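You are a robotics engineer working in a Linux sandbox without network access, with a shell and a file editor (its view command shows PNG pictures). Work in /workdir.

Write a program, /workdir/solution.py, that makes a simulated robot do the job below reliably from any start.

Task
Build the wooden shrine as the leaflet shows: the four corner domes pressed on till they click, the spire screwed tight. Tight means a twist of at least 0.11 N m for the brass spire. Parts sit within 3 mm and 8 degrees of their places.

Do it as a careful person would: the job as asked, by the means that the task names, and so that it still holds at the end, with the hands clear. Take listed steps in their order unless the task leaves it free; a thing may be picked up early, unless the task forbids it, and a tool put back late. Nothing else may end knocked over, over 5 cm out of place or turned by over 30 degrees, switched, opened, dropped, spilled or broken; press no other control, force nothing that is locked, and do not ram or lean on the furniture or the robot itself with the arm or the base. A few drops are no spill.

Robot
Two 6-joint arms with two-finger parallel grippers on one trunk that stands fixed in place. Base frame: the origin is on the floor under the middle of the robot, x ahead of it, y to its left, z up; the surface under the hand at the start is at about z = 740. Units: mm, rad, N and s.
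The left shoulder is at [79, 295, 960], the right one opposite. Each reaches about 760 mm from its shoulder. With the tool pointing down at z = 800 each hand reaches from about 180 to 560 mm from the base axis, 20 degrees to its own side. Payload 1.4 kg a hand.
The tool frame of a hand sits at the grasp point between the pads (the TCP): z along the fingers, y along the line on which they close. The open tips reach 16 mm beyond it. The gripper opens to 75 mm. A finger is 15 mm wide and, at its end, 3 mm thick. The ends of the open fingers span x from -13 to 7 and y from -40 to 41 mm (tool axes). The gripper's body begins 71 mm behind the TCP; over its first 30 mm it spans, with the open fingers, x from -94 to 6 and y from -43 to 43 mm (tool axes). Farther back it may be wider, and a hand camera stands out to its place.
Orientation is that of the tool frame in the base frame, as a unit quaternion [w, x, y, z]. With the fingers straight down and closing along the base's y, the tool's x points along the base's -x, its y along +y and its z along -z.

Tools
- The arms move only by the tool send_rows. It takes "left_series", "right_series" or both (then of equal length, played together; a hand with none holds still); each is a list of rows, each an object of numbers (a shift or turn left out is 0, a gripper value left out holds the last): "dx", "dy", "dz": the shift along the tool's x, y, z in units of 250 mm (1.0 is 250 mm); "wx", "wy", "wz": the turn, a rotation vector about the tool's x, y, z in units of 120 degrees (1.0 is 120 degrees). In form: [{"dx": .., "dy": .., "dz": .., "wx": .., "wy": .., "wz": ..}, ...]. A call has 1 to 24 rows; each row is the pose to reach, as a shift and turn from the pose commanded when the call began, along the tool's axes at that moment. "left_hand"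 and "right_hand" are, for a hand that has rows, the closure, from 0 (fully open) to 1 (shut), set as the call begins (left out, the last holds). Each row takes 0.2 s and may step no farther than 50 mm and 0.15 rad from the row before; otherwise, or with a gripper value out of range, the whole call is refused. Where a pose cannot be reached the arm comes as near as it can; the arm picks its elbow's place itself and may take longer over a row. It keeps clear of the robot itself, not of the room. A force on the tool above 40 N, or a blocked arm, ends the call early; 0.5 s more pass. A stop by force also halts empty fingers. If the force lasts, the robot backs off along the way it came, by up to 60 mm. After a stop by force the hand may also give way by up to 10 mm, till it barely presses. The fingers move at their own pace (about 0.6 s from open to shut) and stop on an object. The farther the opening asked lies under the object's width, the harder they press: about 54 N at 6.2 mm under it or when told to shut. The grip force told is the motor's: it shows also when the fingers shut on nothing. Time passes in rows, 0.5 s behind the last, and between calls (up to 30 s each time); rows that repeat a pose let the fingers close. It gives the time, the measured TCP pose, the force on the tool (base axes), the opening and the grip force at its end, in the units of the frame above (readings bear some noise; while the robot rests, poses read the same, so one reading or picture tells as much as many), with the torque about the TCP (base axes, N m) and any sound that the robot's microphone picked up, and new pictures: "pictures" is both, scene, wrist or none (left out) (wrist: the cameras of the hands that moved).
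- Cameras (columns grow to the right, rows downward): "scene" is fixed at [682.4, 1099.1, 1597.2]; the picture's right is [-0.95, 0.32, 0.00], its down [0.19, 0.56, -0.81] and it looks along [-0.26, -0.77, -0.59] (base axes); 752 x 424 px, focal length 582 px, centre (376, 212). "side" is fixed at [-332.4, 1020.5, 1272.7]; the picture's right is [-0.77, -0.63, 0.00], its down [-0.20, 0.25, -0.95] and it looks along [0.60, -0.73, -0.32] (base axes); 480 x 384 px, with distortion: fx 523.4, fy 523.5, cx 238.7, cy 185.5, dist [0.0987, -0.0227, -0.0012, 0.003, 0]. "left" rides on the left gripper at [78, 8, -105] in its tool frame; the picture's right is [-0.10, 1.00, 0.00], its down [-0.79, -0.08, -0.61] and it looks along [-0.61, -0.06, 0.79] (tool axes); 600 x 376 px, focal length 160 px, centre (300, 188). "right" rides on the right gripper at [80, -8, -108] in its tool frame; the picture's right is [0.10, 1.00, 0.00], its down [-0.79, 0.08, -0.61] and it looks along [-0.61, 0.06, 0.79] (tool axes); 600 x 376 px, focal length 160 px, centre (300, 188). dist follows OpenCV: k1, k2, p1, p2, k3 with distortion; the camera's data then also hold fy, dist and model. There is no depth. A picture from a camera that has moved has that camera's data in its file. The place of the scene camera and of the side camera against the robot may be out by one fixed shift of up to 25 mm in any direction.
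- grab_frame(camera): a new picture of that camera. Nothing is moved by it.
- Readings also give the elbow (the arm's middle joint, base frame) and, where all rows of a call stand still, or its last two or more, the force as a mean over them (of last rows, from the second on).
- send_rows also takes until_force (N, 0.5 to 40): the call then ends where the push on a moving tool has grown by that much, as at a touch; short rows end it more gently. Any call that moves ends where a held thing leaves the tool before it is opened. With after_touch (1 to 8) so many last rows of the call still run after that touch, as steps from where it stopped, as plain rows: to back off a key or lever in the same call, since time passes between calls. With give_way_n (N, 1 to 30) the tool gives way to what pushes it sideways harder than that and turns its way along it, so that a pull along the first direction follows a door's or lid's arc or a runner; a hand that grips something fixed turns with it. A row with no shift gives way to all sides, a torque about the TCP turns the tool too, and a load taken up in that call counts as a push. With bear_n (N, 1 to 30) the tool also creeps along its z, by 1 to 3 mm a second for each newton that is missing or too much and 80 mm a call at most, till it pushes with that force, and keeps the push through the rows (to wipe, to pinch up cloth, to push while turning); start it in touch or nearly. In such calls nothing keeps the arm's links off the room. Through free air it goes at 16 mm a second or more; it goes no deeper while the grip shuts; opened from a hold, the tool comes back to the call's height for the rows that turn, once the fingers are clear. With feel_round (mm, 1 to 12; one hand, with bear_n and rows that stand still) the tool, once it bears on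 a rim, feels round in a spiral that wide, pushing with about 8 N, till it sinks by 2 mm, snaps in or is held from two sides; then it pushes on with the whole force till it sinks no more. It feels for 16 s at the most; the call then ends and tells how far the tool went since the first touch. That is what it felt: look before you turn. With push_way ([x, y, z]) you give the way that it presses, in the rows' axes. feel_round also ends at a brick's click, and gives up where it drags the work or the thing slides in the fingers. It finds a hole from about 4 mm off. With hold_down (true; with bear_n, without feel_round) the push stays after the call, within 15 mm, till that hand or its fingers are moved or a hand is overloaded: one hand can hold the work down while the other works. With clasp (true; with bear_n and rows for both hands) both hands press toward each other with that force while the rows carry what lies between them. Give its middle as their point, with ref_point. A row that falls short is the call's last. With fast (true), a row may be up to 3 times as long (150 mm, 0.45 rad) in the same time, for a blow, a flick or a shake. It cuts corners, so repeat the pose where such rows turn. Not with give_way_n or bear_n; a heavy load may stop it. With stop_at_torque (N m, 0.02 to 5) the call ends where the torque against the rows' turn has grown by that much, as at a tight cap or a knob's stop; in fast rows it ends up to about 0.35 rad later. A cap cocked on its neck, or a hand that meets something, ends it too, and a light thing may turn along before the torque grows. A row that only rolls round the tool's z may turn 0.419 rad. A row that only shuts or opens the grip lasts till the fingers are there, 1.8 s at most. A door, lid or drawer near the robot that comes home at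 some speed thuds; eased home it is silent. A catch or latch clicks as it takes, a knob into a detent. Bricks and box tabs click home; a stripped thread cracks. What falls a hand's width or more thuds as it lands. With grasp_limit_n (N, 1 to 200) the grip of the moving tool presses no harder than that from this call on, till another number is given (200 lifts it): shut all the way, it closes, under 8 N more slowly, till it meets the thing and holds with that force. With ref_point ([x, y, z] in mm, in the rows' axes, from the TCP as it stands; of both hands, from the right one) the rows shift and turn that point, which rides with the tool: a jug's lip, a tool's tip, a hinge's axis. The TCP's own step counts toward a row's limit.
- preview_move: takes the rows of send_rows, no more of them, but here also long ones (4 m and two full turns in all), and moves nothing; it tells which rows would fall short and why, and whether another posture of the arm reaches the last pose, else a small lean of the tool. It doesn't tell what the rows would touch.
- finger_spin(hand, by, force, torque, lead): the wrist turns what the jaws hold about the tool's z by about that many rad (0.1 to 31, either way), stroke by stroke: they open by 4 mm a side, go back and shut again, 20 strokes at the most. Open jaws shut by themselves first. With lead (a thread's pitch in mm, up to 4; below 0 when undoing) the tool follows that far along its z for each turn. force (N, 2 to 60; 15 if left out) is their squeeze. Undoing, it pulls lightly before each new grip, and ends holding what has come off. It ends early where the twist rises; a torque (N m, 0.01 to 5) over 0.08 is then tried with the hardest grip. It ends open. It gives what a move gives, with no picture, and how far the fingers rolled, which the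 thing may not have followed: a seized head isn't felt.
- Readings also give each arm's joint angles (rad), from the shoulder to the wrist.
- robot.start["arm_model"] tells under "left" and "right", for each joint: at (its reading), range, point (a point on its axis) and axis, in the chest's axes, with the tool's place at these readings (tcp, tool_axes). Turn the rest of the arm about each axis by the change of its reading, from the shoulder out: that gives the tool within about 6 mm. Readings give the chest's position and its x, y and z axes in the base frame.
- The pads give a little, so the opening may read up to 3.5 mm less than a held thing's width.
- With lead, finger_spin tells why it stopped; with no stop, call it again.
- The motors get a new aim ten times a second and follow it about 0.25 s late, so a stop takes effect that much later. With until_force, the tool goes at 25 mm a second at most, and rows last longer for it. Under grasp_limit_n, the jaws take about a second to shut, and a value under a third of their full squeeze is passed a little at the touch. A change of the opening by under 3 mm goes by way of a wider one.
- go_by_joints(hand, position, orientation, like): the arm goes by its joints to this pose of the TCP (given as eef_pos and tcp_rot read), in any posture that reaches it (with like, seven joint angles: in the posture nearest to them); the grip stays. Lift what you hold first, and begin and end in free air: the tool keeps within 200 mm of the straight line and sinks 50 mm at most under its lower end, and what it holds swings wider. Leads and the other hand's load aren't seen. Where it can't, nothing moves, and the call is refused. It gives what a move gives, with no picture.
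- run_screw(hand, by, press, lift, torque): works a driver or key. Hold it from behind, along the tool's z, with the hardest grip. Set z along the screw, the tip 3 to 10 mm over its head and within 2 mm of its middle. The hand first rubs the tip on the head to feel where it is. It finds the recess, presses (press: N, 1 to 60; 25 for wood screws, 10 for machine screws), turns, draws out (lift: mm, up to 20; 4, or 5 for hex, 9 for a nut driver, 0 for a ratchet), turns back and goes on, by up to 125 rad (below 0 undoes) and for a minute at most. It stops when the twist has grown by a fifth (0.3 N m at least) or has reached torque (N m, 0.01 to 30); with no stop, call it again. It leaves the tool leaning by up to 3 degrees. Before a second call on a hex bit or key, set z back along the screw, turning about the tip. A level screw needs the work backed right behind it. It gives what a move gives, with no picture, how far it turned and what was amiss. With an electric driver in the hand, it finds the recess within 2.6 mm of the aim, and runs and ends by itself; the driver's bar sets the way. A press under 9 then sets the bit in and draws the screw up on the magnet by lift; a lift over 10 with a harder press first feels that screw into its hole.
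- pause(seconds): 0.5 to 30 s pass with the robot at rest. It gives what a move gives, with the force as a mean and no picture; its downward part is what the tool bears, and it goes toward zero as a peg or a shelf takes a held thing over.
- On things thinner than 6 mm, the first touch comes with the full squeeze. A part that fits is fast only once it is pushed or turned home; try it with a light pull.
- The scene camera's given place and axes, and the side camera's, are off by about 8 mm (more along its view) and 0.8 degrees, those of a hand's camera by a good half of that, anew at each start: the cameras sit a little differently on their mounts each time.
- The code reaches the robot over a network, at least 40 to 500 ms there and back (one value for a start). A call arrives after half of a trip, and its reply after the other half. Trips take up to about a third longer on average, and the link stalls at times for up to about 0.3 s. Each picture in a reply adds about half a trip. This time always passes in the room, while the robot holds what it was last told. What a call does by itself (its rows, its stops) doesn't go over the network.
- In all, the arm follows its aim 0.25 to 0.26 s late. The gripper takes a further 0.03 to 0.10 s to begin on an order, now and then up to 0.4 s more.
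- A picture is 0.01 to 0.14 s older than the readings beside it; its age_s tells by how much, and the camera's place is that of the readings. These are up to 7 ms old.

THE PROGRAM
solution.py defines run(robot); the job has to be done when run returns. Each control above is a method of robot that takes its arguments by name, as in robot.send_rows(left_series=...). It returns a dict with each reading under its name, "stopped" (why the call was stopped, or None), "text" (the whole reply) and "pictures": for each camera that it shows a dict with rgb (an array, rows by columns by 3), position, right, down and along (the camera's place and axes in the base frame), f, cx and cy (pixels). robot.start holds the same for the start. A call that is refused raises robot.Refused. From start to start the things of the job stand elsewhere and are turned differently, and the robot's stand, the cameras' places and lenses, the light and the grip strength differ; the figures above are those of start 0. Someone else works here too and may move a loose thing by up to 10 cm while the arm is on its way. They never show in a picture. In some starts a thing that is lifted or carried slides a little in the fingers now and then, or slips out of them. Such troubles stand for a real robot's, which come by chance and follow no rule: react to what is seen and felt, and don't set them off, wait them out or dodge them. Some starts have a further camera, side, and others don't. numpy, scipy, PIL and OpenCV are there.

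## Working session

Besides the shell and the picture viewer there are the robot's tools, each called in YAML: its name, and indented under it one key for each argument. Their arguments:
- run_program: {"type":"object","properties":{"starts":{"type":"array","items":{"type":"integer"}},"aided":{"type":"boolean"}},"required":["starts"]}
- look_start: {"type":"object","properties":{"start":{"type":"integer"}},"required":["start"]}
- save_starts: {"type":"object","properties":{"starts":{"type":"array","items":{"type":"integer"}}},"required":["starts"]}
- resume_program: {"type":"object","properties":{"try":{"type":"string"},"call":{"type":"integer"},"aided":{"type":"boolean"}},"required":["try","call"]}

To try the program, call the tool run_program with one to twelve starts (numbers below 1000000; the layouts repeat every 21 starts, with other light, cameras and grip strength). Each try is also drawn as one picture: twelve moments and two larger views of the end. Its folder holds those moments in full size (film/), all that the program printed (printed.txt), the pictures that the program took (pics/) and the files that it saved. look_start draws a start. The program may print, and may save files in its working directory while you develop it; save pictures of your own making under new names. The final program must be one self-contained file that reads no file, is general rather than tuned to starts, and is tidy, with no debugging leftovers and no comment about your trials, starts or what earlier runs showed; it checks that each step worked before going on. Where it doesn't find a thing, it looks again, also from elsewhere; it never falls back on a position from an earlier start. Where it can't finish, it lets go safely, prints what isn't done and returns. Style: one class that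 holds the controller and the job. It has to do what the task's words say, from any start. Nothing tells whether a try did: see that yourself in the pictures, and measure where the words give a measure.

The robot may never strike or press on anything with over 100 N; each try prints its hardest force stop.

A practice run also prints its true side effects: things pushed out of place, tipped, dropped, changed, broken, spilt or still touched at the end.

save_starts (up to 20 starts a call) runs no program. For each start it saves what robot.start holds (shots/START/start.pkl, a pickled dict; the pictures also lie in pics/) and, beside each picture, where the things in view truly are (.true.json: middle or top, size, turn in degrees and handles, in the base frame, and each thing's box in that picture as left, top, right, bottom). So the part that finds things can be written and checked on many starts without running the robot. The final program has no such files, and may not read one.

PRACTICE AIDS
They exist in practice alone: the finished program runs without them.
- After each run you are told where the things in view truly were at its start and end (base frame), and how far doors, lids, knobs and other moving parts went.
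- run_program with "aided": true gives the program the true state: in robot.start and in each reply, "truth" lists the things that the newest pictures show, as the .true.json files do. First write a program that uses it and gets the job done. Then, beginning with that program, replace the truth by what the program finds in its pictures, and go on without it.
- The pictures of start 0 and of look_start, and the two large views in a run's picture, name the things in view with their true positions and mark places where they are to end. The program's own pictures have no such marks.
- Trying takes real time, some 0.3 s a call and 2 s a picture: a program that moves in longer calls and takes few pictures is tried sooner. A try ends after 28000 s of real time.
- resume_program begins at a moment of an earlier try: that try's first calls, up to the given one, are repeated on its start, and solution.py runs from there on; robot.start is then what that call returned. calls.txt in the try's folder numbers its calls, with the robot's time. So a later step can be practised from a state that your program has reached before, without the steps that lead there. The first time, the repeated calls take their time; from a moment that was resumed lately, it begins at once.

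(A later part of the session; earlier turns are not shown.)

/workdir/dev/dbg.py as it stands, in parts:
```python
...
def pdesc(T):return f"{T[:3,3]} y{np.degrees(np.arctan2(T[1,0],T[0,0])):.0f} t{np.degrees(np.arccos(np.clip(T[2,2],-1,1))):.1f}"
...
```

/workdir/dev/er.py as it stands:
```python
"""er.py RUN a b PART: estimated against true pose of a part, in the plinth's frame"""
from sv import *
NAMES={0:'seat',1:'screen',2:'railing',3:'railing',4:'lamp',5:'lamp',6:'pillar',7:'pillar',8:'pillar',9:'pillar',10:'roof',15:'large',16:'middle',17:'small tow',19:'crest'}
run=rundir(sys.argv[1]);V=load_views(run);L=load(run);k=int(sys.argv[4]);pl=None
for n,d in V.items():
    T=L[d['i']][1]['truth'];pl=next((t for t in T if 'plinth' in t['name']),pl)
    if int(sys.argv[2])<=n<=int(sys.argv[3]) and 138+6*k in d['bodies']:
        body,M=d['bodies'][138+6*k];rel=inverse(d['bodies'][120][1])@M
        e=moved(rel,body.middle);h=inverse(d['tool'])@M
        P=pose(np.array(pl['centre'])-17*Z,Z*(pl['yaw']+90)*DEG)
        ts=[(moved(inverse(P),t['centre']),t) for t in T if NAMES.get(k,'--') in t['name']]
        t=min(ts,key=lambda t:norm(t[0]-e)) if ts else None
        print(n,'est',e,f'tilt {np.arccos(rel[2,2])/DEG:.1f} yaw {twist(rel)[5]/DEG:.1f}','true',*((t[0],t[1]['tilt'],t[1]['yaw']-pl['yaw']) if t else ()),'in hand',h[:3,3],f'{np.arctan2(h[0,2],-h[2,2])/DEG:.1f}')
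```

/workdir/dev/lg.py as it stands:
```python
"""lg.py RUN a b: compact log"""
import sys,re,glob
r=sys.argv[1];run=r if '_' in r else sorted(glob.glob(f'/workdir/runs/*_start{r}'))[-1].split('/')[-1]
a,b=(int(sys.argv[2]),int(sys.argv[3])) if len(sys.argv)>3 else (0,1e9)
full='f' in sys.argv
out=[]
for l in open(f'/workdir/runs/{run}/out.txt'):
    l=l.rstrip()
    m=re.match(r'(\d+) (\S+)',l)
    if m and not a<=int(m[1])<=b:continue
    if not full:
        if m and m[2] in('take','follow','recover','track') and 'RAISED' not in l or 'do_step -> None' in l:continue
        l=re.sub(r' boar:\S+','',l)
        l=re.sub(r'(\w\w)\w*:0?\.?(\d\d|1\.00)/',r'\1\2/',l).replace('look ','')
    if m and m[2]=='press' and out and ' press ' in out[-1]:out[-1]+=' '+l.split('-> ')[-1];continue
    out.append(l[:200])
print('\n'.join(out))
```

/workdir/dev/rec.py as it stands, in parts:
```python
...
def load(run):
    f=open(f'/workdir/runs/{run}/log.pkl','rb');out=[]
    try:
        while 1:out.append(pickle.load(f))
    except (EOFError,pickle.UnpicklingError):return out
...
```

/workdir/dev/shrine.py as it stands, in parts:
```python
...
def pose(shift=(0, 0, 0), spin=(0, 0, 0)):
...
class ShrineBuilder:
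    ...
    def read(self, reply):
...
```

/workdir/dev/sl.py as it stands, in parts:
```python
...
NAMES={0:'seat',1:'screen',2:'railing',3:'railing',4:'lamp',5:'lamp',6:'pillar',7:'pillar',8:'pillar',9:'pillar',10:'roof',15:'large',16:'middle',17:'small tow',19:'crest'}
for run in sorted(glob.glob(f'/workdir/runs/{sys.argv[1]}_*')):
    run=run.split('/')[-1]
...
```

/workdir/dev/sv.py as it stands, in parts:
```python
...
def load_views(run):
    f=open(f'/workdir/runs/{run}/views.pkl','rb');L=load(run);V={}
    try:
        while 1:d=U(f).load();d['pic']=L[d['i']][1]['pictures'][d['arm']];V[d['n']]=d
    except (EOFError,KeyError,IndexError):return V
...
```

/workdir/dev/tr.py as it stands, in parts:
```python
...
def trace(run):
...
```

```bash
cd /workdir/dev; grep -h "left the tool\|not in the fingers" ../runs/023_start[89]/out.txt | cut -c1-150; cat > tmp.py <<'E'
from tr import *
for run,ns in (('026_start35',(561,566)),('026_start35',(622,628)),('026_start36',(268,275))):
    for i,n,a,r,A,R in trace(run):
        if ns[0]<=i<=ns[1]:print(i,len(a[n+'_series']),r['clock'],R[:3,3],'op',r[n+'_opening'],r[n+'_gripper_force'],(r['stopped'] or '')[:20])
E
python3 tmp.py; python3 sv.py 35 558 560 564 618 620 626 s=2 c=240,40,360,200
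```

```text
434 do_step RAISED stopped in row 1 (left hand): the held thing left the tool; the commanded pose is now the measured one
435 recover RAISED the dome is not in the fingers
375 take RAISED the roof is not in the fingers
375 do_step RAISED the roof is not in the fingers
561 1 853.8 [377.1 -46.4 777.9] op 35.0 0.1 
562 2 855.0 [376.8 -46.2 777.4] op 21.9 57.5 
563 3 856.2 [376.2 -48.1 799.5] op 21.9 58.0 
565 13 858.9 [441.9 -13.2 994.1] op 0.0 44.5 stopped in row 9 (ri
566 2 859.9 [441.4 -12.8 994. ] op 0.0 44.6 
622 1 968.2 [354.4 -35.9 764.1] op 35.0 0.1 
623 1 969.0 [356.2 -36.1 764.4] op 35.0 0.0 
624 2 970.2 [357.7 -35.5 764.7] op 21.8 57.8 
625 3 971.4 [358.1 -35.5 784.5] op 21.8 58.0 
627 21 974.1 [362.4 -39.7 920.2] op 0.0 44.1 stopped in row 7 (ri
628 2 975.0 [362.5 -39.6 920.2] op 0.0 45.0 
268 4 591.5 [ 293.7 -164.4  767.1] op 33.0 0.0 
270 1 593.1 [ 293.7 -163.8  758.1] op 33.0 0.0 
271 2 594.4 [ 293.2 -163.3  758.4] op 19.6 55.6 
272 3 595.8 [ 294.8 -162.9  782.6] op 19.6 55.2 
274 12 599.6 [ 374.6 -297.3  810.8] op 0.0 42.5 stopped in row 12 (r
275 2 600.8 [ 374.7 -297.3  810.7] op 0.0 41.9 
```

View /workdir/v/a.png

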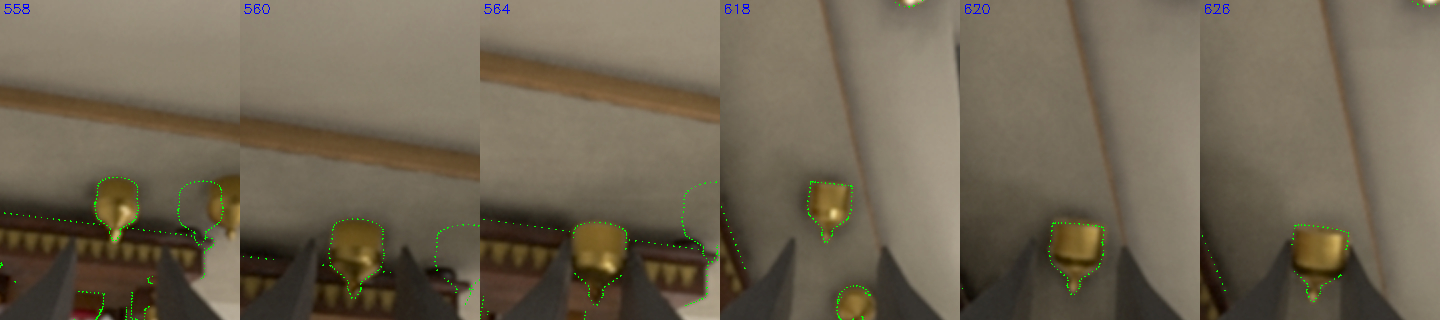

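```bash
cd /workdir/dev; cat > tmp.py <<'E'
from tr import *
for run,k in (('026_start35',565),('026_start35',627),('026_start36',274)):
    prev=None
    for i,n,a,r,A,R in trace(run):
        if i==k:
            print(*[(prev@pose(*(np.array([w.get(c,0) for c in ROW_KEYS])*ROW_UNITS).reshape(2,3)))[:3,3].round() for w in a[n+'_series']][:13])
            print(r['text'][:700])
        prev=A
V=load_views('026_start36');d=V[273];print(pdesc(d['bodies'][126][1]),pdesc(d['bodies'][120][1]))
E
python3 tmp.py; python3 lg.py 35 629 660 | grep -v "^[0-9]* [lr] " | cut -c1-150; python3 lg.py 36 260 274 | cut -c1-150
```

```text
[377. -40. 822.] [372. -34. 853.] [359. -32. 894.] [342. -36. 934.] [370. -26. 957.] [408. -16. 976.] [446. -11. 996.] [ 484.  -11. 1015.] [ 520.  -15. 1033.] [ 554.  -22. 1051.] [ 564.  -22. 1020.] [566. -21. 989.] [567. -20. 971.]
clock: 858.9
left_eef_pos: [299.3, 374.3, 1087.8]
left_tcp_rot: [0.174, -0.148, 0.973, 0.03]
left_contact_force: [0.2, 0.0, -0.5]
left_torque: [-0.06, 0.01, -0.03]
left_opening: 23.7
left_gripper_force: 0.0
left_joint angles: [-0.297, -0.152, 0.0, 1.522, 1.417, 1.58, 0.003]
left_elbow: [40.9, 294.0, 1221.0]
right_eef_pos: [441.9, -13.2, 994.1]
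right_tcp_rot: [0.312, -0.174, 0.924, 0.139]
right_contact_force: [-1.2, -1.9, -0.9]
right_torque: [-0.02, 0.01, 0.08]
right_opening: 0.0
right_gripper_force: 44.5
right_joint angles: [0.625, 0.323, 0.0, 1.506, 0.616, 1.581, 0.248]
right_elbow: [143.9, -239.2, 1209.7]
right joints allow a turn about the tool's z of: [1.745, -2.269]
chest position: [0.3
[362. -35. 810.] [360. -35. 843.] [354. -38. 887.] [352. -42. 918.] [365. -39. 924.] [378. -36. 930.] [391. -34. 937.] [403. -31. 945.] [416. -28. 953.] [428. -25. 961.] [440. -23. 971.] [452. -21. 981.] [464. -19. 991.]
clock: 974.1
left_eef_pos: [300.0, 374.3, 1086.1]
left_tcp_rot: [0.171, -0.147, 0.974, 0.031]
left_contact_force: [0.3, -1.0, 0.3]
left_torque: [-0.02, 0.01, 0.0]
left_opening: 75.0
left_gripper_force: 0.1
left_joint angles: [-0.293, -0.147, 0.0, 1.524, 1.414, 1.583, 0.005]
left_elbow: [42.0, 294.8, 1220.9]
right_eef_pos: [362.4, -39.7, 920.2]
right_tcp_rot: [0.022, -0.486, 0.871, -0.067]
right_contact_force: [-0.3, -0.1, -0.4]
right_torque: [-0.01, 0.0, -0.02]
right_opening: 0.0
right_gripper_force: 44.1
right_joint angles: [0.794, 0.686, 0.0, 1.154, 1.299, 1.714, -0.223]
right_elbow: [191.0, -166.9, 1163.7]
right joints allow a turn about the tool's z of: [2.269, -1.745]
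chest position: [0
[ 298. -168.  783.] [ 304. -179.  786.] [ 312. -194.  789.] [ 321. -209.  793.] [ 330. -224.  796.] [ 339. -240.  800.] [ 348. -255.  804.] [ 358. -270.  808.] [ 367. -284.  812.] [ 376. -299.  816.] [ 381. -304.  806.] [ 380. -304.  788.]
clock: 599.6
left_eef_pos: [297.2, 373.7, 1088.2]
left_tcp_rot: [0.174, -0.147, 0.973, 0.029]
left_contact_force: [0.4, -0.1, 0.5]
left_torque: [0.01, 0.01, -0.02]
left_opening: 75.0
left_gripper_force: 0.0
left_joint angles: [-0.297, -0.157, 0.0, 1.527, 1.419, 1.578, 0.002]
left_elbow: [38.9, 294.0, 1221.0]
right_eef_pos: [374.6, -297.3, 810.8]
right_tcp_rot: [-0.015, -0.549, 0.836, -0.001]
right_contact_force: [-0.5, -0.8, -0.7]
right_torque: [-0.03, -0.03, 0.01]
right_opening: 0.0
right_gripper_force: 42.5
right_joint angles: [0.138, 0.456, 0.0, 1.977, 0.733, 1.587, -1.025]
right_elbow: [195.1, -281.0, 1196.9]
right joints allow a turn about the tool's z of: [3.316, -0.873]
chest position
[507.1 -10.8 739.7] y-0 t0.2 [501.3 -15.6 748.8] y-25 t0.1
640 identify [v640 v638 v633 v636] dome [372.6 -43.3 749. ] -> <0.61 494 [368.7 -46.7 766.1] y-128 t124.6>
640 register dome12 [368.7 -46.7 766.1] y-128 t124.6 -> None
640 plan dome12 -> <right w23 c22.5 last=False [339.2 112.6 759.9] y79 t85.4 lean55>
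658 RAISED the arm falls short.
658 plan dome14 -> <left w23 c7.3 last=True [47. 58. 12.] y75 t0.0 lean40>
260 stir railing True 0.9,-0.4,16.8 0.5,-0.4,8.1 ~0.7,-1.0,5.0 0.6,-0.8,0.4
261 r pl84/1.1/0.2 ro92/0.2/0.0 ra81/0.0/0.1
264 aside 1.1 above 1.4 angle 0.4
265 r pl84/0.9/0.1 ro83/0.1/0.0 ra76/0.7/0.3
265 aside 0.3 above 0.5 angle 0.3
265 == step 4 lamp cpu 159 clock 565.90
265 plan lamp4 -> <right w21 c16.8 last=False [ 397.1 -275.8  758.3] y-110 t87.7 lean2>
267 r pl81/0.8/0.0 ro83/0.2/0.0 la76/0.4/0.2
269 r pl74/0.5/0.0 ro82/0.1/0.0 la79/0.4/0.1
273 r pl75/0.5/0.0 ro83/0.3/0.0 la67/0.7/1.0
274 heard: thud
274 RAISED stopped in row 12 (right hand): the held thing left the tool; the commanded pose is now the measured one.
```

```bash
cd /workdir/dev; cat > st.py <<'E'
"""st.py NNN [name]: changes of the true tilt of the screen"""
from sv import *
name=sys.argv[2] if len(sys.argv)>2 else 'screen'
for d in sorted(glob.glob(f'/workdir/runs/{sys.argv[1]}_*')):
    run=d.split('/')[-1];L=load(run);prev=0;o=[]
    marks=[(int(l.split()[0]),''.join(l.split()[2:4])) for l in open(d+'/out.txt') if ' == ' in l]
    for i,(a,r) in enumerate(L):
        for t in r.get('truth') or []:
            if name in t['name'] and abs(t['tilt']-prev)>1.5:
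                prev=t['tilt'];m=[m for n,m in marks if n<=i]
                o.append(f"{i}({m[-1].replace('step','') if m else ''}):{prev}")
    print(run[9:],*o[-9:])
E
python3 st.py 026; python3 lg.py 27 328 345; python3 lg.py 33 335 352; python3 lg.py 24 335 365
```

```text
22 293(1):1 294(1):5 295(1):2 296(1):5 300(1):1 308(1):3 315(1):1 328(1):5 331(1):3
24 144(1):5 145(1):1 150(1):3 154(1):1
25 141(1):8 142(1):2 155(1):0 345(6):4 444(reseat1):0 447(reseat1):2 448(reseat1):0
26
27 135(1):8 136(1):0 270(7):2 271(7):4 272(7):6 345(reseat1):3 346(reseat1):0
31 185(1):2 193(1):0 198(1):4 199(1):2 204(1):4 205(1):0 374(6):5 477(reseat1):1
32 142(1):2 143(1):4 144(1):2 145(1):4 146(1):1
33 131(1):8 132(1):1 138(1):3 139(1):0 279(7):3 280(7):5
35 215(1):2 218(1):4 219(1):1 222(1):4 223(1):1 417(6):4 515(reseat1):1 519(reseat1):3 768(15):5
36 194(1):3 195(1):0
40
41 130(1):2 143(1):0 291(7):4 359(reseat1):1
329 r pl67/0.5/0.0 ro85/0.4/0.1 se87/0.5/0.3 ba73/4.5/3.8 ra00/0.0/0.0 ra69/0.3/0.1 la99/0.1/0.0 la72/0.8/0.1 pi81/0.1/0.2 pi72/0.5/0.2 pi63/0.6/0.2 pi75/0.3/0.2
331 r pl69/0.7/0.0 ro79/0.2/0.0 se86/0.4/0.1 ba89/1.8/1.3 ra90/0.2/0.1 ra88/0.4/0.3 la78/0.7/0.1 la00/0.0/0.0 pi79/0.3/0.1 pi75/0.2/0.1 pi73/0.1/0.1 pi59/0.2/0.0
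331 == reseat 1 back screen cpu 143 clock 633.20
331 plan back screen1 -> <right w6 c6.4 last=True [63.  0. 24.] y-180 t0.0 lean20>
333 r pl70/0.4/0.0 ro60/0.4/0.0 ba13/0.0/0.0
333 RAISED the back screen is not where it was.
336 l pl48/0.8/0.1 ro00/0.0/0.0
339 r pl40/0.0/0.0 ro58/1.0/0.1
339 plan back screen1 -> <right w6 c6.4 last=True [63.  0. 24.] y180 t0.0 lean20>
341 r pl70/0.2/0.1 ro58/0.1/0.0 ba58/3.6/1.7
343 r pl58/0.4/0.1 ro53/0.3/0.0 ba37/0.0/0.0
345 aside 2.8 above 0.0 angle 3.1
335 r pl59/0.7/0.1 ro76/0.4/0.1 pi63/0.9/0.7
335 aside 0.7 above -0.5 angle 0.7
335 == review cpu 139 clock 643.50
337 r pl61/0.5/0.1 ro62/1.1/0.1 se85/0.7/0.1 ba69/4.6/3.6 ra00/0.0/0.0 ra56/0.1/0.2 la94/0.2/0.0 la63/0.7/0.1 pi65/0.2/0.3 pi53/0.2/0.1 pi47/0.5/0.1 pi68/0.6/0.3
339 r pl69/0.3/0.1 ro68/0.7/0.1 se88/0.5/0.2 ba77/1.5/0.9 ra35/0.0/0.0 ra00/0.0/0.0 la69/0.4/0.1 la89/0.4/0.1 pi67/0.4/0.0 pi63/0.4/0.3 pi51/0.1/0.1 pi50/0.5/0.2
339 == reseat 1 back screen cpu 140 clock 650.50
339 plan back screen1 -> <right w6 c6.6 last=True [63. -0. 24.] y180 t0.0 lean30>
341 r pl57/0.4/0.1 ro40/0.0/0.0 ba16/0.0/0.0
341 RAISED the back screen is not where it was.
344 l pl45/0.5/0.1 ro00/0.0/0.0
347 r pl39/0.0/0.0 ro43/0.5/0.1
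347 plan back screen1 -> <right w6 c6.6 last=True [63.  0. 24.] y-180 t0.0 lean30>
349 r pl60/0.7/0.1 ro47/0.4/0.0 ba40/0.0/0.0
351 r pl51/0.5/0.2 ro33/0.0/0.0 ba00/0.0/0.0
351 RAISED the back screen is not where it was.
351 == step 10 roof cpu 143 clock 678.40
335 aside 0.5 above -0.2 angle 0.2
336 r pl74/0.8/0.1 ro80/0.2/0.0 pi68/0.7/0.8
336 aside 0.6 above -0.2 angle 0.8
336 == review cpu 157 clock 660.50
338 r pl66/1.5/0.1 ro66/0.3/0.1 se80/1.3/0.1 ba64/0.4/0.1 ra00/0.0/0.0 ra67/0.4/0.1 la86/0.7/0.1 la77/0.4/0.0 pi72/0.2/0.1 pi59/0.1/0.0 pi61/0.4/0.2 pi70/0.5/0.2
340 r pl55/0.8/0.0 ro76/0.3/0.0 se88/0.1/0.1 ba83/0.4/0.3 ra60/0.2/0.2 ra69/0.4/0.4 la82/0.3/0.1 la00/0.0/0.0 pi74/0.2/0.1 pi76/0.2/0.1 pi63/0.2/0.1 pi68/0.2/0.2
340 == reseat 1 back screen cpu 158 clock 667.50
340 plan back screen1 -> <right w6 c7.1 last=True [63.  0. 24.] y-180 t0.0 lean30>
342 r pl65/1.0/0.1 ro59/0.3/0.0 ba55/0.4/0.2
344 r pl64/0.7/0.1 ro55/0.1/0.0 ba42/0.0/0.1
346 aside 0.6 above -0.2 angle 0.2
347 r pl64/0.3/0.1 ro52/0.3/0.0 ba00/0.0/0.0
350 aside 0.3 above -0.3 angle 0.5
351 r pl70/1.6/0.1 ro55/0.2/0.0 ba44/0.0/0.0
351 == step 10 roof cpu 159 clock 682.70
351 plan roof10 -> <right w12 c6.4 last=True [ 16.  -0. 149.] y0 t0.0 lean40>
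353 r pl51/0.2/0.2 ro86/1.1/0.1
355 r pl62/0.7/0.1 ro84/1.1/0.1
360 r pl55/0.3/0.0 ro82/0.4/0.1
362 r pl53/0.8/0.0 ro83/4.1/0.4
```

```bash
cd /workdir/dev; python3 lg.py 41 452 530 | cut -c1-130 | grep -v "00/0.0/0.0$"; python3 sv.py 41 456-468 s=2.4 on=12 r=42 k=7
```

```text
453 r pl43/0.0/0.0 ro21/0.0/0.0 do52/1.2/0.1
455 r pl54/1.2/0.1 ro16/0.0/0.0 do85/1.0/0.1
458 aside 0.4 above 0.1 angle 0.1
461 r pl49/1.8/0.2 ro13/0.0/0.0 do79/0.3/1.1
464 aside 1.8 above 0.2 angle 1.1
465 r pl46/1.2/0.1 ro23/0.0/0.0 do62/0.4/0.4
465 == reseat 11 dome cpu 171 clock 726.40
465 plan dome12 -> <left w23 c7.1 last=True [47. 58. 12.] y90 t0.0 lean50>
468 l pl43/0.2/0.0 ro25/0.0/0.0 do09/0.0/0.0
468 RAISED the dome is not where it was.
470 l pl63/1.0/0.2 ro71/16.3/1.2
473 r pl00/0.0/0.0 ro49/0.6/0.2
473 plan dome12 -> <left w23 c7.0 last=True [47. 58. 12.] y90 t0.0 lean40>
476 l pl57/0.8/0.1 ro79/0.3/0.1 do76/0.6/0.7
478 l pl69/1.4/0.2 ro80/0.3/0.0 do84/0.2/0.4
481 aside 2.2 above 0.5 angle 0.8
485 l pl49/1.8/0.2 ro82/0.7/0.2 do86/0.9/0.5
488 aside 1.2 above 2.3 angle 0.2
489 l pl58/1.2/0.1 ro79/0.4/0.0 do77/0.5/0.2
489 == step 13 dome cpu 175 clock 762.10
489 plan dome13 -> <left w23 c6.6 last=True [-47.  58.  12.] y-75 t0.0 lean20>
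491 l pl66/0.8/0.2 ro82/0.3/0.0 do70/0.2/0.1
493 l pl74/1.5/0.2 ro00/0.0/0.0 do82/0.6/0.2
497 l pl83/0.1/0.0 ro00/0.0/0.0 do86/0.8/0.4
499 l pl87/0.9/0.1 ro77/0.3/0.0 do82/0.2/0.6
502 l pl87/1.6/0.2 ro79/0.4/0.0 do85/0.1/0.5
505 l pl87/1.0/0.1 ro78/0.1/0.0 do88/0.0/0.3
507 heard: snap
507 stir dome True 0.6,0.3,13.8 -1.7,-0.4,5.0 -0.9,0.4,0.6
508 l pl86/1.4/0.1 ro81/0.1/0.1 do86/0.3/0.8
511 aside 1.1 above 0.8 angle 1.2
512 l pl85/0.7/0.1 ro76/0.2/0.0 do74/0.3/0.1
512 aside 0.2 above 0.2 angle 0.1
512 == reseat 13 dome cpu 178 clock 786.00
512 plan dome13 -> <left w23 c6.6 last=True [-47.  58.  12.] y-75 t0.0 lean30>
514 l pl82/1.4/0.1 ro81/0.1/0.0 do74/0.3/0.1
516 l pl83/0.9/0.1 ro85/0.1/0.0 do81/0.4/0.1
518 aside 0.2 above 0.1 angle 0.2
521 l pl80/1.7/0.1 ro86/0.4/0.1 do89/0.5/0.9
524 aside 2.7 above 1.8 angle 0.6
525 l pl84/1.1/0.1 ro79/0.4/0.1 do80/0.5/0.2
525 == reseat 12 dome cpu 180 clock 799.00
525 plan dome14 -> <right w23 c6.9 last=True [ 47. -58.  12.] y-90 t0.0 lean40>
528 r pl44/2.0/0.2 ro64/1.4/0.2 do11/0.0/0.0
528 RAISED the dome is not where it was.
  File "/workdir/dev/dbg.py", line 116, in go
    else:b.build();b.finish()
         ~~~~~~~^^
  File "/workdir/dev/shrine.py", line 1808, in build
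    self.build_storey(self.steps)
    ~~~~~~~~~~~~~~~~~^^^^^^^^^^^^
  File "/workdir/dev/shrine.py", line 1793, in build_storey
    self.fasten_domes()
    ~~~~~~~~~~~~~~~~~^^
  File "/workdir/dev/shrine.py", line 1743, in fasten_domes
    self.persist(self.reseat, step, attempts=2)
    ~~~~~~~~~~~~^^^^^^^^^^^^^^^^^^^^^^^^^^^^^^^
  File "/workdir/dev/dbg.py", line 70, in persist
    return super().persist(task,*a,**k)
           ~~~~~~~~~~~~~~~^^^^^^^^^^^^^
  File "/workdir/dev/shrine.py", line 1774, in persist
    task(*arguments)
    ~~~~^^^^^^^^^^^^
  File "/workdir/dev/shrine.py", line 1568, in reseat
    leg = self.plan(step.part, step)
  File "/workdir/dev/dbg.py", line 103, in f
    r=getattr(ShrineBuilder,name)(s,*a,**k)
  File "/workdir/dev/shrine.py", line 1291, in plan
    places = np.array([self.place(part), base @ step.goal])
                       ~~~~~~~~~~^^^^^^
  File "/workdir/dev/shrine.py", line 686, in place
    return self.locate(thing)[0]
           ~~~~~~~~~~~^^^^^^^
  File "/workdir/dev/shrine.py", line 681, in locate
    place = place @ thing.local
            ~~~~~~^~~~~~~~~~~~~
ValueError: matmul: Input operand 1 does not have enough dimensions (has 0, gufunc core with signature (n?,k),(k,m?)->(n?,m?) requ
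```

```bash
cd /workdir/dev; python3 lg.py 41 385 452 | cut -c1-110 | grep -v "ro00\|aside"; python3 sv.py 41 453 468 470 528 s=1.2 k=2 c=0,0,600,240
```

```text
385 l pl64/1.4/0.2 ro79/0.6/0.1
389 l pl67/1.3/0.2 ro81/1.3/0.1
391 l pl75/1.2/0.4 ro84/0.1/0.0
393 l pl53/0.7/0.1 ro82/0.0/0.0
395 stir roof True -0.1,0.2,26.7 -1.9,1.6,11.6 0.2,-0.1,2.9
396 l pl62/0.7/0.0 ro77/0.1/0.0
400 l pl89/0.9/0.0 ro81/1.9/0.4
400 == step 11 dome cpu 162 clock 649.60
400 plan dome12 -> <left w23 c6.7 last=True [47. 58. 12.] y90 t0.0 lean40>
402 l pl83/1.1/0.3 ro96/0.4/0.2 do81/0.9/0.2
404 l pl73/2.2/0.2 ro91/0.2/0.0 do76/0.4/0.3
410 l pl84/1.0/0.1 ro95/0.1/0.0 do86/0.9/0.3
412 l pl58/1.7/0.2 ro79/0.5/0.3 do85/0.3/0.2
416 l pl48/0.8/0.1 ro84/0.4/0.0 do84/0.1/0.3
419 l pl49/0.9/0.1 ro82/0.4/0.0 do85/0.3/0.2
421 heard: snap
421 stir dome True 0.5,-1.5,13.4 -0.9,0.7,5.1 -1.3,0.5,0.2
422 l pl54/0.7/0.1 ro80/0.3/0.0 do86/0.3/0.2
426 l pl56/1.7/0.1 ro78/0.2/0.0 do80/0.5/0.3
426 == step 12 dome cpu 166 clock 680.00
426 plan dome14 -> <right w23 c8.1 last=True [ 47. -58.  12.] y-90 t0.0 lean30>
429 r pl66/0.8/0.1 ro82/16.2/1.0 do73/0.4/0.2
438 r pl53/1.1/0.1 ro17/0.0/0.0 do87/0.1/0.6
442 r pl38/0.0/0.0 ro15/0.0/0.0 do84/0.1/0.3
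444 stir dome True 0.4,0.5,16.3 -1.2,-0.4,0.9 -0.5,-1.3,-0.4
447 r pl44/0.0/0.0 ro22/0.0/0.0 do81/0.2/0.2
451 r pl39/0.0/0.0 ro22/0.0/0.0 do66/1.1/0.3
451 == reseat 12 dome cpu 169 clock 712.10
451 plan dome14 -> <right w23 c6.9 last=True [ 47. -58.  12.] y-90 t0.0 lean40>
  File "/workdir/dev/dbg.py", line 116, in go
    else:b.build();b.finish()
         ~~~~~~~^^
  File "/workdir/dev/shrine.py", line 1808, in build
    self.build_storey(self.steps)
    ~~~~~~~~~~~~~~~~~^^^^^^^^^^^^
  File "/workdir/dev/shrine.py", line 1793, in build_storey
    self.fasten_domes()
    ~~~~~~~~~~~~~~~~~^^
  File "/workdir/dev/shrine.py", line 1743, in fasten_domes
    self.persist(self.reseat, step, attempts=2)
    ~~~~~~~~~~~~^^^^^^^^^^^^^^^^^^^^^^^^^^^^^^^
  File "/workdir/dev/dbg.py", line 70, in persist
    return super().persist(task,*a,**k)
           ~~~~~~~~~~~~~~~^^^^^^^^^^^^^
  File "/workdir/dev/shrine.py", line 1774, in persist
    task(*arguments)
    ~~~~^^^^^^^^^^^^
  File "/workdir/dev/shrine.py", line 1568, in reseat
    leg = self.plan(step.part, step)
  File "/workdir/dev/dbg.py", line 103, in f
    r=getattr(ShrineBuilder,name)(s,*a,**k)
  File "/workdir/dev/shrine.py", line 1291, in plan
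    places = np.array([self.place(part), base @ step.goal])
                       ~~~~~~~~~~^^^^^^
  File "/workdir/dev/shrine.py", line 686, in place
    return self.locate(thing)[0]
           ~~~~~~~~~~~^^^^^^^
  File "/workdir/dev/shrine.py", line 681, in locate
    place = place @ thing.local
            ~~~~~~^~~~~~~~~~~~~
ValueError: matmul: Input operand 1 does not have enough dimensions (has 0, gufunc core with signature (n?,k),
```

View /workdir/v/a.png

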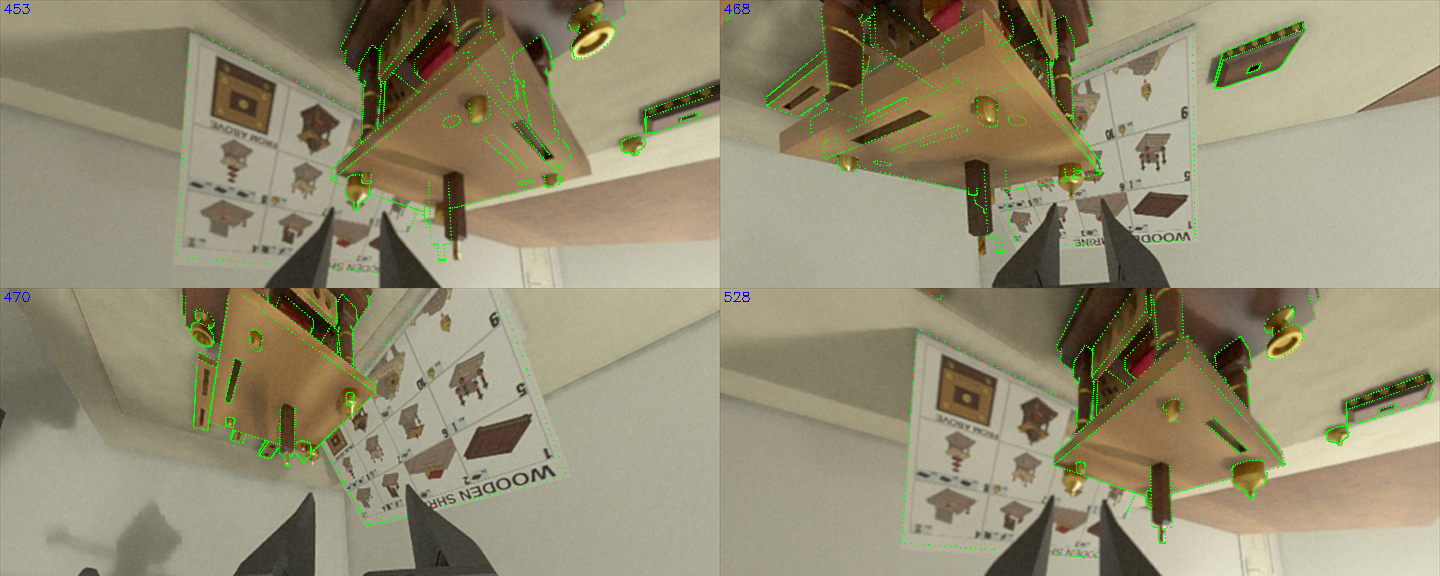

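```bash
cd /workdir/dev; python3 sv.py 41 426 429 s=1.1 k=2 c=0,0,600,376; cat > tmp.py <<'E'
import re,glob
for d in sorted(glob.glob('/workdir/runs/026_*')):
    o=[];on=False
    for l in open(d+'/out.txt'):
        on|='== step' in l
        if on and ' look ' in l:
            for m in re.finditer(r'(\w+):([\d.]+)/([\d.]+)/([\d.]+)',l):
                if float(m[3])>(6.5 if m[1]!='boar' else 10):o.append(f"{l.split()[0]}:{m[1]}{m[2][1:]}/{float(m[3]):.0f}")
    print(d[-2:],*o)
E
python3 tmp.py
```

```text
22 330:back.73/8
24 517:larg.80/7
25 569:dome.61/14 574:dome.61/8 584:dome.63/9 650:roof.70/8 658:roof.77/10
26
27 529:larg.71/7 552:larg.81/7
31 341:lamp.80/7
32
33 502:larg.83/8
35 636:plin.73/11 636:roof.74/12 650:plin.73/10 650:roof.71/12 811:larg.75/10 851:midd.79/10 904:roof.63/15 930:roof.65/10 1205:plin.67/8
36
40 455:roof.76/14 493:roof.66/16
41 429:roof.82/16 470:roof.71/16
```

View /workdir/v/a.png

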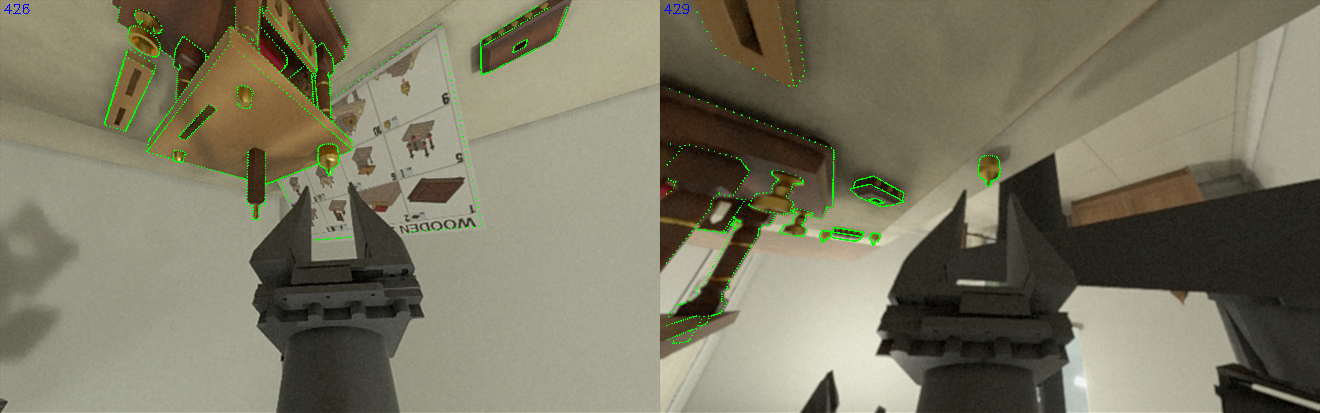

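```bash
cd /workdir/dev; python3 lg.py 31 305 345 | cut -c1-130; python3 lg.py 31 455 470 | grep se| cut -c1-200; python3 sv.py 31 312-342 460-468 s=2.6 on=4 r=34 k=8
```

```text
305 l pl76/2.1/0.3 ro59/0.1/0.0 la99/0.2/0.2
308 aside 2.7 above 2.0 angle 0.3
309 l pl70/1.1/0.1 ro61/0.1/0.0 la75/0.7/0.7
309 aside 0.6 above 0.2 angle 0.7
309 == step 5 lamp cpu 157 clock 678.90
312 r
314 r
316 r pl82/0.6/0.1 ro00/0.0/0.0
319 r pl74/1.3/0.2 ro00/0.0/0.0
321 r pl82/1.1/0.2 ro77/0.1/0.0
323 r pl66/1.1/0.1 ro53/0.2/0.0
326 l pl67/0.5/0.1 ro74/0.7/0.1
328 l pl69/0.7/0.1 ro81/0.7/0.0
330 l pl00/0.0/0.0 ro77/0.9/0.2
332 l pl00/0.0/0.0 ro70/0.8/0.1
335 r pl83/0.6/0.1 ro67/0.3/0.1
338 l pl65/0.3/0.0 ro82/0.2/0.0
338 identify [v338 v335 v321 v312] lamp [198.9 -16.2 740. ] -> <0.58 464 [198.4 -16.4 741.4] y3 t0.6>
338 register lamp5 [198.4 -16.4 741.4] y3 t0.6 -> None
338 plan lamp5 -> <right w21 c6.4 last=True [-66. -58.  27.] y165 t0.0 lean20>
341 r pl79/1.2/0.2 ro76/0.3/0.0 la80/7.3/4.2
344 r pl86/0.8/0.1 ro82/0.1/0.0 la70/1.7/1.0
466 l pl65/0.8/0.1 ro68/0.3/0.0 se88/0.7/0.2 ba69/4.6/3.3 ra75/0.6/0.1 ra60/0.3/0.2 la00/0.0/0.0 la33/0.0/0.0 pi74/0.3/0.2 pi64/0.2/0.1 pi63/0.4/0.1 pi75/0.3/0.0
469 r pl71/2.5/0.3 ro69/0.2/0.0 se89/0.4/0.0 ba79/2.4/1.8 ra55/0.4/0.1 ra72/0.2/0.1 la81/0.8/0.1 la34/0.0/0.0 pi76/0.1/0.0 pi72/0.3/0.0 pi59/0.1/0.1 pi60/0.3/0.1
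469 == reseat 1 back screen cpu 178 clock 940.60
```

View /workdir/v/a.png

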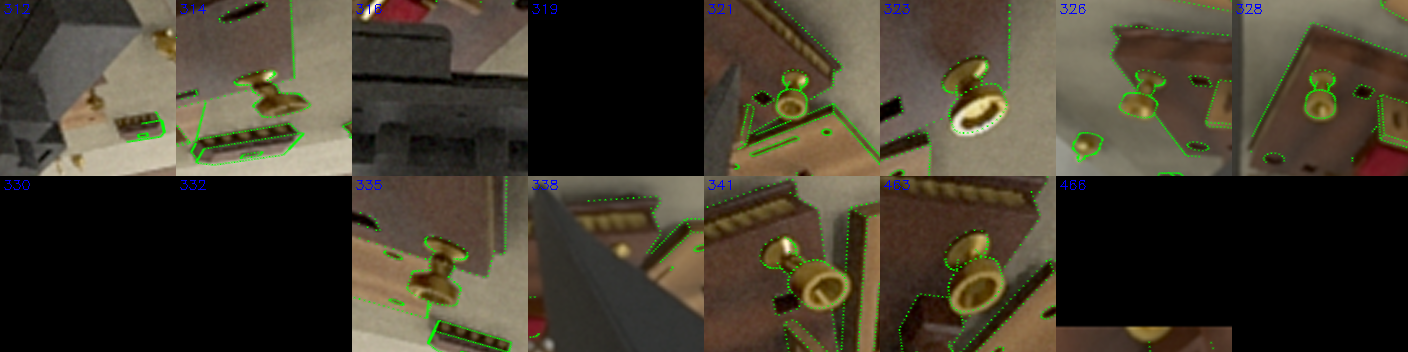

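```bash
cd /workdir/dev; python3 lg.py 31 346 366 | cut -c1-130; python3 er.py 31 338 366 5; python3 sv.py 31 338-366 466-469 s=2.4 on=5 r=40 k=7
```

```text
348 r pl75/1.2/0.2 ro80/0.1/0.0 la63/0.5/1.6
351 r pl73/0.3/0.1 ro61/0.3/0.1 la74/0.5/1.0
355 r pl74/0.6/0.1 ro59/0.2/0.1 la78/0.3/0.6
357 r pl66/1.8/0.2 ro61/0.3/0.0 la72/0.2/0.4
359 stir lamp True 0.3,2.3,13.4 -0.8,-0.8,2.8 -2.1,-0.0,-2.6
360 r pl73/0.3/0.1 ro56/0.1/0.0 la67/0.2/0.3
363 aside 1.8 above -2.3 angle 0.2
364 r pl72/0.5/0.1 ro61/0.2/0.0 la62/0.9/0.6
364 aside 0.8 above -0.2 angle 0.6
364 == step 6 pillar cpu 166 clock 786.20
364 plan pillar6 -> <right w22 c8.2 last=True [63. 58. 22.] y0 t0.0 lean40>
366 r pl74/1.0/0.0 ro86/0.2/0.0 pi71/0.6/0.1
338 est [-220.9  -52.4    9.2] tilt 0.3 yaw 3.9 true [-221.  -52.    9.] 0 -26.0 in hand [ 55.4   9.4 102.5] -19.8
341 est [-217.6  -53.2    2.8] tilt 4.4 yaw 2.9 true [-221.  -52.    9.] 0 -26.0 in hand [-14.7   1.   95.6] 21.0
344 est [-217.7  -53.     1.1] tilt 4.2 yaw 2.6 true [-221.  -52.    9.] 0 -26.0 in hand [-10.7   1.2  46.5] 21.0
348 est [-217.9  -53.8   24.3] tilt 5.3 yaw 2.8 true [-221.  -53.   33.] 1 -25.0 in hand [-9.7  0.3 37.1] 21.4
351 est [-65.5 -57.9  72.1] tilt 0.4 yaw 164.4 true [-64. -58.  81.] 4 136.0 in hand [-9.6  0.4 37.5] 20.4
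355 est [-65.3 -56.4  57.3] tilt 0.4 yaw 165.7 true [-63. -57.  66.] 4 137.0 in hand [-9.7  0.4 37.7] 20.5
357 est [-65.7 -55.8  58.7] tilt 0.5 yaw 165.6 true [-64. -56.  68.] 4 136.0 in hand [-9.8  0.4 37.8] 20.5
360 est [-67.  -58.9  42.7] tilt 0.1 yaw 165.2 true [-65. -59.  53.] 4 136.0 in hand [-10.    0.4  37.9] 20.5
364 est [-66.  -58.   45.2] tilt 0.0 yaw 165.0 true [-74. -47.  41.] 72 131.0 in hand [-10.8  -0.8  89.1] 20.7
366 est [-66.  -58.   45.2] tilt 0.0 yaw 165.0 true [-74. -47.  41.] 72 131.0 in hand [187.  159.7  33.8] -39.5
```

View /workdir/v/a.png

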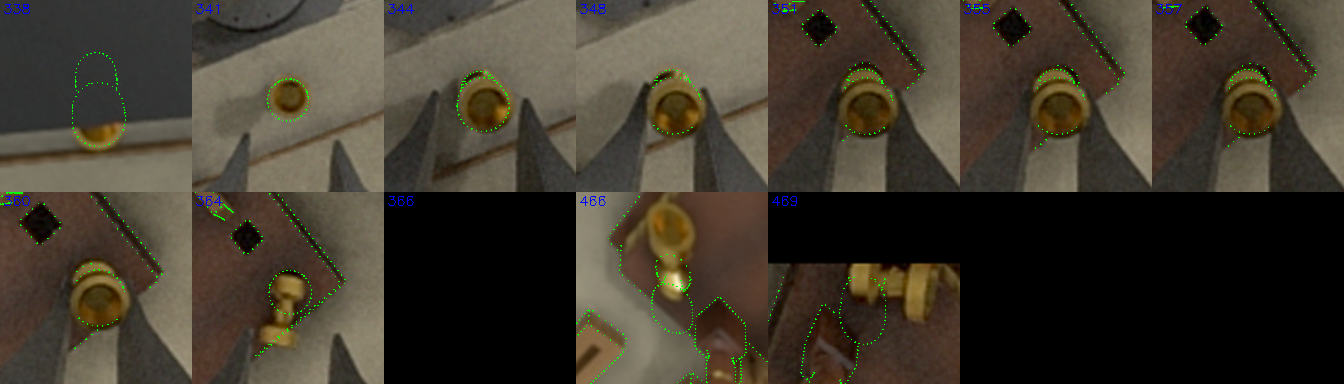

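```bash
cd /workdir/dev; python3 lg.py 26 95 160 | grep -v "identify\|^[0-9]* [lr] .*\(la\|do\|se\|sp\|pi\|sm\|mi\)[0-9]" | cut -c1-130 | tail -22; grep -h "register plinth" ../runs/026_start26/out.txt | head -1; cat > tmp.py <<'E'
import re,glob,collections,numpy as np
S=collections.defaultdict(list)
for d in sorted(glob.glob('/workdir/runs/026_*')):
    L=open(d+'/out.txt').read().split('== review')[1:]
    for blk in L:
        rows=[re.findall(r'(\w+):([\d.]+)/',l) for l in blk.split('\n') if ' look ' in l and 'seat' in l][:2]
        rows=[[x for x in r if x[0] not in('boar','roof')] for r in rows]
        for (k,a),(_,b) in zip(*rows):S[k].append(max(float(a),float(b)))
for k,v in S.items():print(k,len(v),np.sort(v)[:7],np.median(v))
E
python3 tmp.py
```

```text
100 register dome14 [408.7 336.6 748.5] y-2 t0.3 -> None
100 register lamp5 [ 344.8 -376.2  750. ] y2 t0.3 -> None
100 choose_site -> [481.3  -7.6 748.5] y-24 t0.1
100 == surveyed cpu 138 clock 265.90
100 plan small tier17 -> <left w48 c12.0 last=False [384.9 465.9 740. ] y-25 t0.0 lean20>
116 register small tier17 [382.3 463.7 740. ] y-25 t0.0 -> None
117 lay_aside small tier17 -> None
117 plan plinth-3 -> <right w56 c6.1 last=True [481.3  -7.6 748.5] y-24 t0.1 lean30>
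120 r pl89/0.6/0.1 ro82/0.5/0.1
122 r pl80/1.5/0.1 ro80/0.3/0.0
130 register plinth-3 [486.2  -9.9 748.6] y-25 t0.7 -> None
130 choose_site -> [486.  -11.  749.2] y-25 t0.1
130 == surveyed cpu 144 clock 331.00
130 == step 0 seat cpu 144 clock 331.00
130 plan seat0 -> <right w40 c6.5 last=True [18.  0. 28.] y-180 t0.0 lean30>
148 stir seat True 0.4,-0.6,10.5 -0.3,0.1,2.9 0.4,-1.1,1.0
152 aside 1.0 above 2.4 angle 0.3
153 aside 0.3 above 0.7 angle 1.4
153 == step 1 back screen cpu 147 clock 353.80
153 plan back screen1 -> <right w6 c8.8 last=True [63. -0. 24.] y-180 t0.0 lean30>
156 r pl00/0.0/0.0 ro00/0.0/0.0 ba78/0.4/0.5
158 r pl00/0.0/0.0 ro00/0.0/0.0 ba54/0.4/0.1
32 register plinth-3 [523.   -7.2 749.7] y0 t0.3 -> None
plin 13 [0.6  0.65 0.66 0.69 0.69 0.71 0.72] 0.72
seat 13 [0.84 0.84 0.87 0.88 0.88 0.88 0.88] 0.88
back 13 [0.54 0.62 0.67 0.73 0.75 0.75 0.77] 0.77
rail 26 [0.35 0.56 0.58 0.6  0.64 0.67 0.67] 0.725
lamp 26 [0.31 0.34 0.67 0.68 0.72 0.73 0.76] 0.87
pill 52 [0.51 0.55 0.55 0.56 0.61 0.61 0.62] 0.7
dome 16 [0.68 0.69 0.7  0.71 0.71 0.71 0.71] 0.73
larg 4 [0.34 0.47 0.53 0.57] 0.5
midd 4 [0.55 0.6  0.63 0.7 ] 0.615
smal 4 [0.63 0.65 0.65 0.7 ] 0.65
spir 4 [0.66 0.72 0.74 0.75] 0.73
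cres 4 [0.66 0.71 0.75 0.76] 0.73
```

```bash
cd /workdir/dev; cat > tmp.py <<'E'
from sv import *
for d in sorted(glob.glob('/workdir/runs/026_*')):
    run=d.split('/')[-1];L=load(run);prev=None;o=[]
    for i,(a,r) in enumerate(L):
        for t in r.get('truth') or []:
            if 'plinth' in t['name']:
                c=np.r_[t['centre'][:2],t['yaw']]
                if prev is None or np.abs(c-prev).max()>2.5:prev=c;o.append(f"{i}:{c[0]},{c[1]},{c[2]+90}")
    print(run[9:],*o)
E
python3 tmp.py; python3 lg.py 26 185 270 | grep stir | cut -c1-200
```

```text
22 0:479.0,-110.0,0.0
24 0:479.0,-160.0,0.0 111:478.0,-161.0,-10.0
25 0:486.0,-35.0,-13.0
26 0:529.0,-10.0,0.0 125:495.0,-15.0,-24.0 220:491.0,-14.0,-26.0 243:488.0,-14.0,-28.0 265:485.0,-15.0,-30.0 311:481.0,-16.0,-33.0 334:477.0,-17.0,-35.0 353:474.0,-18.0,-37.0
27 0:429.0,-160.0,0.0
31 0:429.0,40.0,0.0
32 0:500.0,-93.0,-89.0 103:499.0,-92.0,261.0
33 0:429.0,-160.0,0.0
35 0:529.0,-103.0,0.0 120:511.0,-84.0,-3.0 121:508.0,-82.0,-2.0 122:506.0,-78.0,-1.0
36 0:529.0,-10.0,0.0 150:499.0,-15.0,-24.0 151:496.0,-15.0,-25.0
40 0:479.0,40.0,0.0
41 0:479.0,-10.0,0.0
205 stir railing False 1.4,0.8,16.3 2.3,-1.1,15.1 ~6.9,5.7,23.3 ~1.2,-1.0,16.1 ~1.4,2.3,17.6 ~-1.8,-1.9,13.7 ~0.6,-1.6,14.6
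222 stir railing False 0.8,0.3,17.8 0.8,0.1,17.2 ~0.6,-1.1,16.4 ~2.2,0.3,11.8 ~6.0,3.5,16.5 ~-2.0,-0.0,8.0 ~0.6,-1.1,9.6
246 stir railing False 2.0,3.0,14.7 1.6,2.4,13.7 ~0.7,0.8,9.5 ~0.9,-0.0,9.6 ~-1.9,-2.1,8.7 ~0.9,-0.7,10.3 ~-0.6,-0.7,9.8
266 stir railing False 0.6,1.1,16.8 0.8,0.0,14.6 ~-3.2,-1.1,10.5 ~0.1,-1.9,9.8 ~-2.8,-0.5,9.8 ~-1.3,-1.8,9.2 ~-4.1,-1.7,9.3
```

```bash
cd /workdir/dev; python3 lg.py 27 617 628 | cut -c1-120; python3 er.py 33 548 566 16 | cut -c1-100; python3 er.py 35 805 825 15| cut -c1-100; python3 er.py 35 860 875 16| cut -c1-100;  python3 lg.py 31 553 572 | cut -c1-100; python3 sv.py 33 554-566 s=2 on=16 r=60 k=7
```

```text
618 aside 2.1 above 1.3 angle 0.1
619 r pl74/0.5/0.1 ro80/0.5/0.0 mi77/0.5/2.3
619 aside 0.5 above 0.2 angle 2.3
619 == step 17 small tier cpu 207 clock 1113.60
619 plan small tier17 -> <right w48 c7.9 last=True [ 0.  0. 52.] y-0 t0.0 lean30>
621 r pl88/0.6/0.0 ro00/0.0/0.0 sm00/0.0/0.0
621 RAISED the small tier is not where it was.
624 l
627 r pl00/0.0/0.0 ro00/0.0/0.0
554 est [ 16.6  -2.1 213.2] tilt 0.1 yaw -0.2 true [ 16.  -1. 216.] 7 0.0 in hand [12.1 -0.3 17.6] -
564 est [ 15.3  -0.4 191.9] tilt 0.1 yaw -0.0 true [ 15.   0. 191.] 0 0.0 in hand [ 41.3  -7.1 139. 
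566 est [ 15.3  -0.4 191.9] tilt 0.1 yaw -0.0 true [ 15.   0. 191.] 0 0.0 in hand [  55.2 -268.2 -20
811 est [ 16.3   0.7 213.2] tilt 2.0 yaw 0.2 true [ 16.   -1.7 217. ] 7 180.0 in hand [13.6 -0.7 13.
821 est [ 16.1  -0.5 171.9] tilt 0.0 yaw 0.3 true [ 15.   -0.7 171. ] 0 180.0 in hand [ 44.3  -3.5 1
823 est [ 16.1  -0.5 171.9] tilt 0.0 yaw 0.3 true [ 15.   -0.7 171. ] 0 180.0 in hand [  30.4 -329.9
825 est [ 16.1  -0.5 171.9] tilt 0.0 yaw 0.3 true [ 15.   -0.7 171. ] 0 180.0 in hand [  25.6 -332.3
864 est [ 16.9   1.7 218.2] tilt 1.2 yaw 179.8 true [ 16.   -1.7 226. ] 17 180.0 in hand [16.  -0.4 
874 est [ 16.6  -0.1 191.6] tilt 0.0 yaw -179.9 true [ 16.   -0.7 191. ] 0 179.0 in hand [ 43.1  -3.
554 r pl00/0.0/0.0 ro81/1.5/0.2 do81/0.2/0.3
559 r pl00/0.0/0.0 ro80/0.4/0.1 do80/0.1/0.4
564 r pl00/0.0/0.0 ro76/0.4/0.1 do84/0.4/0.4
569 r pl00/0.0/0.0 ro75/0.5/0.2 do84/0.1/0.3
569 RAISED the dome cannot be lined up.
```

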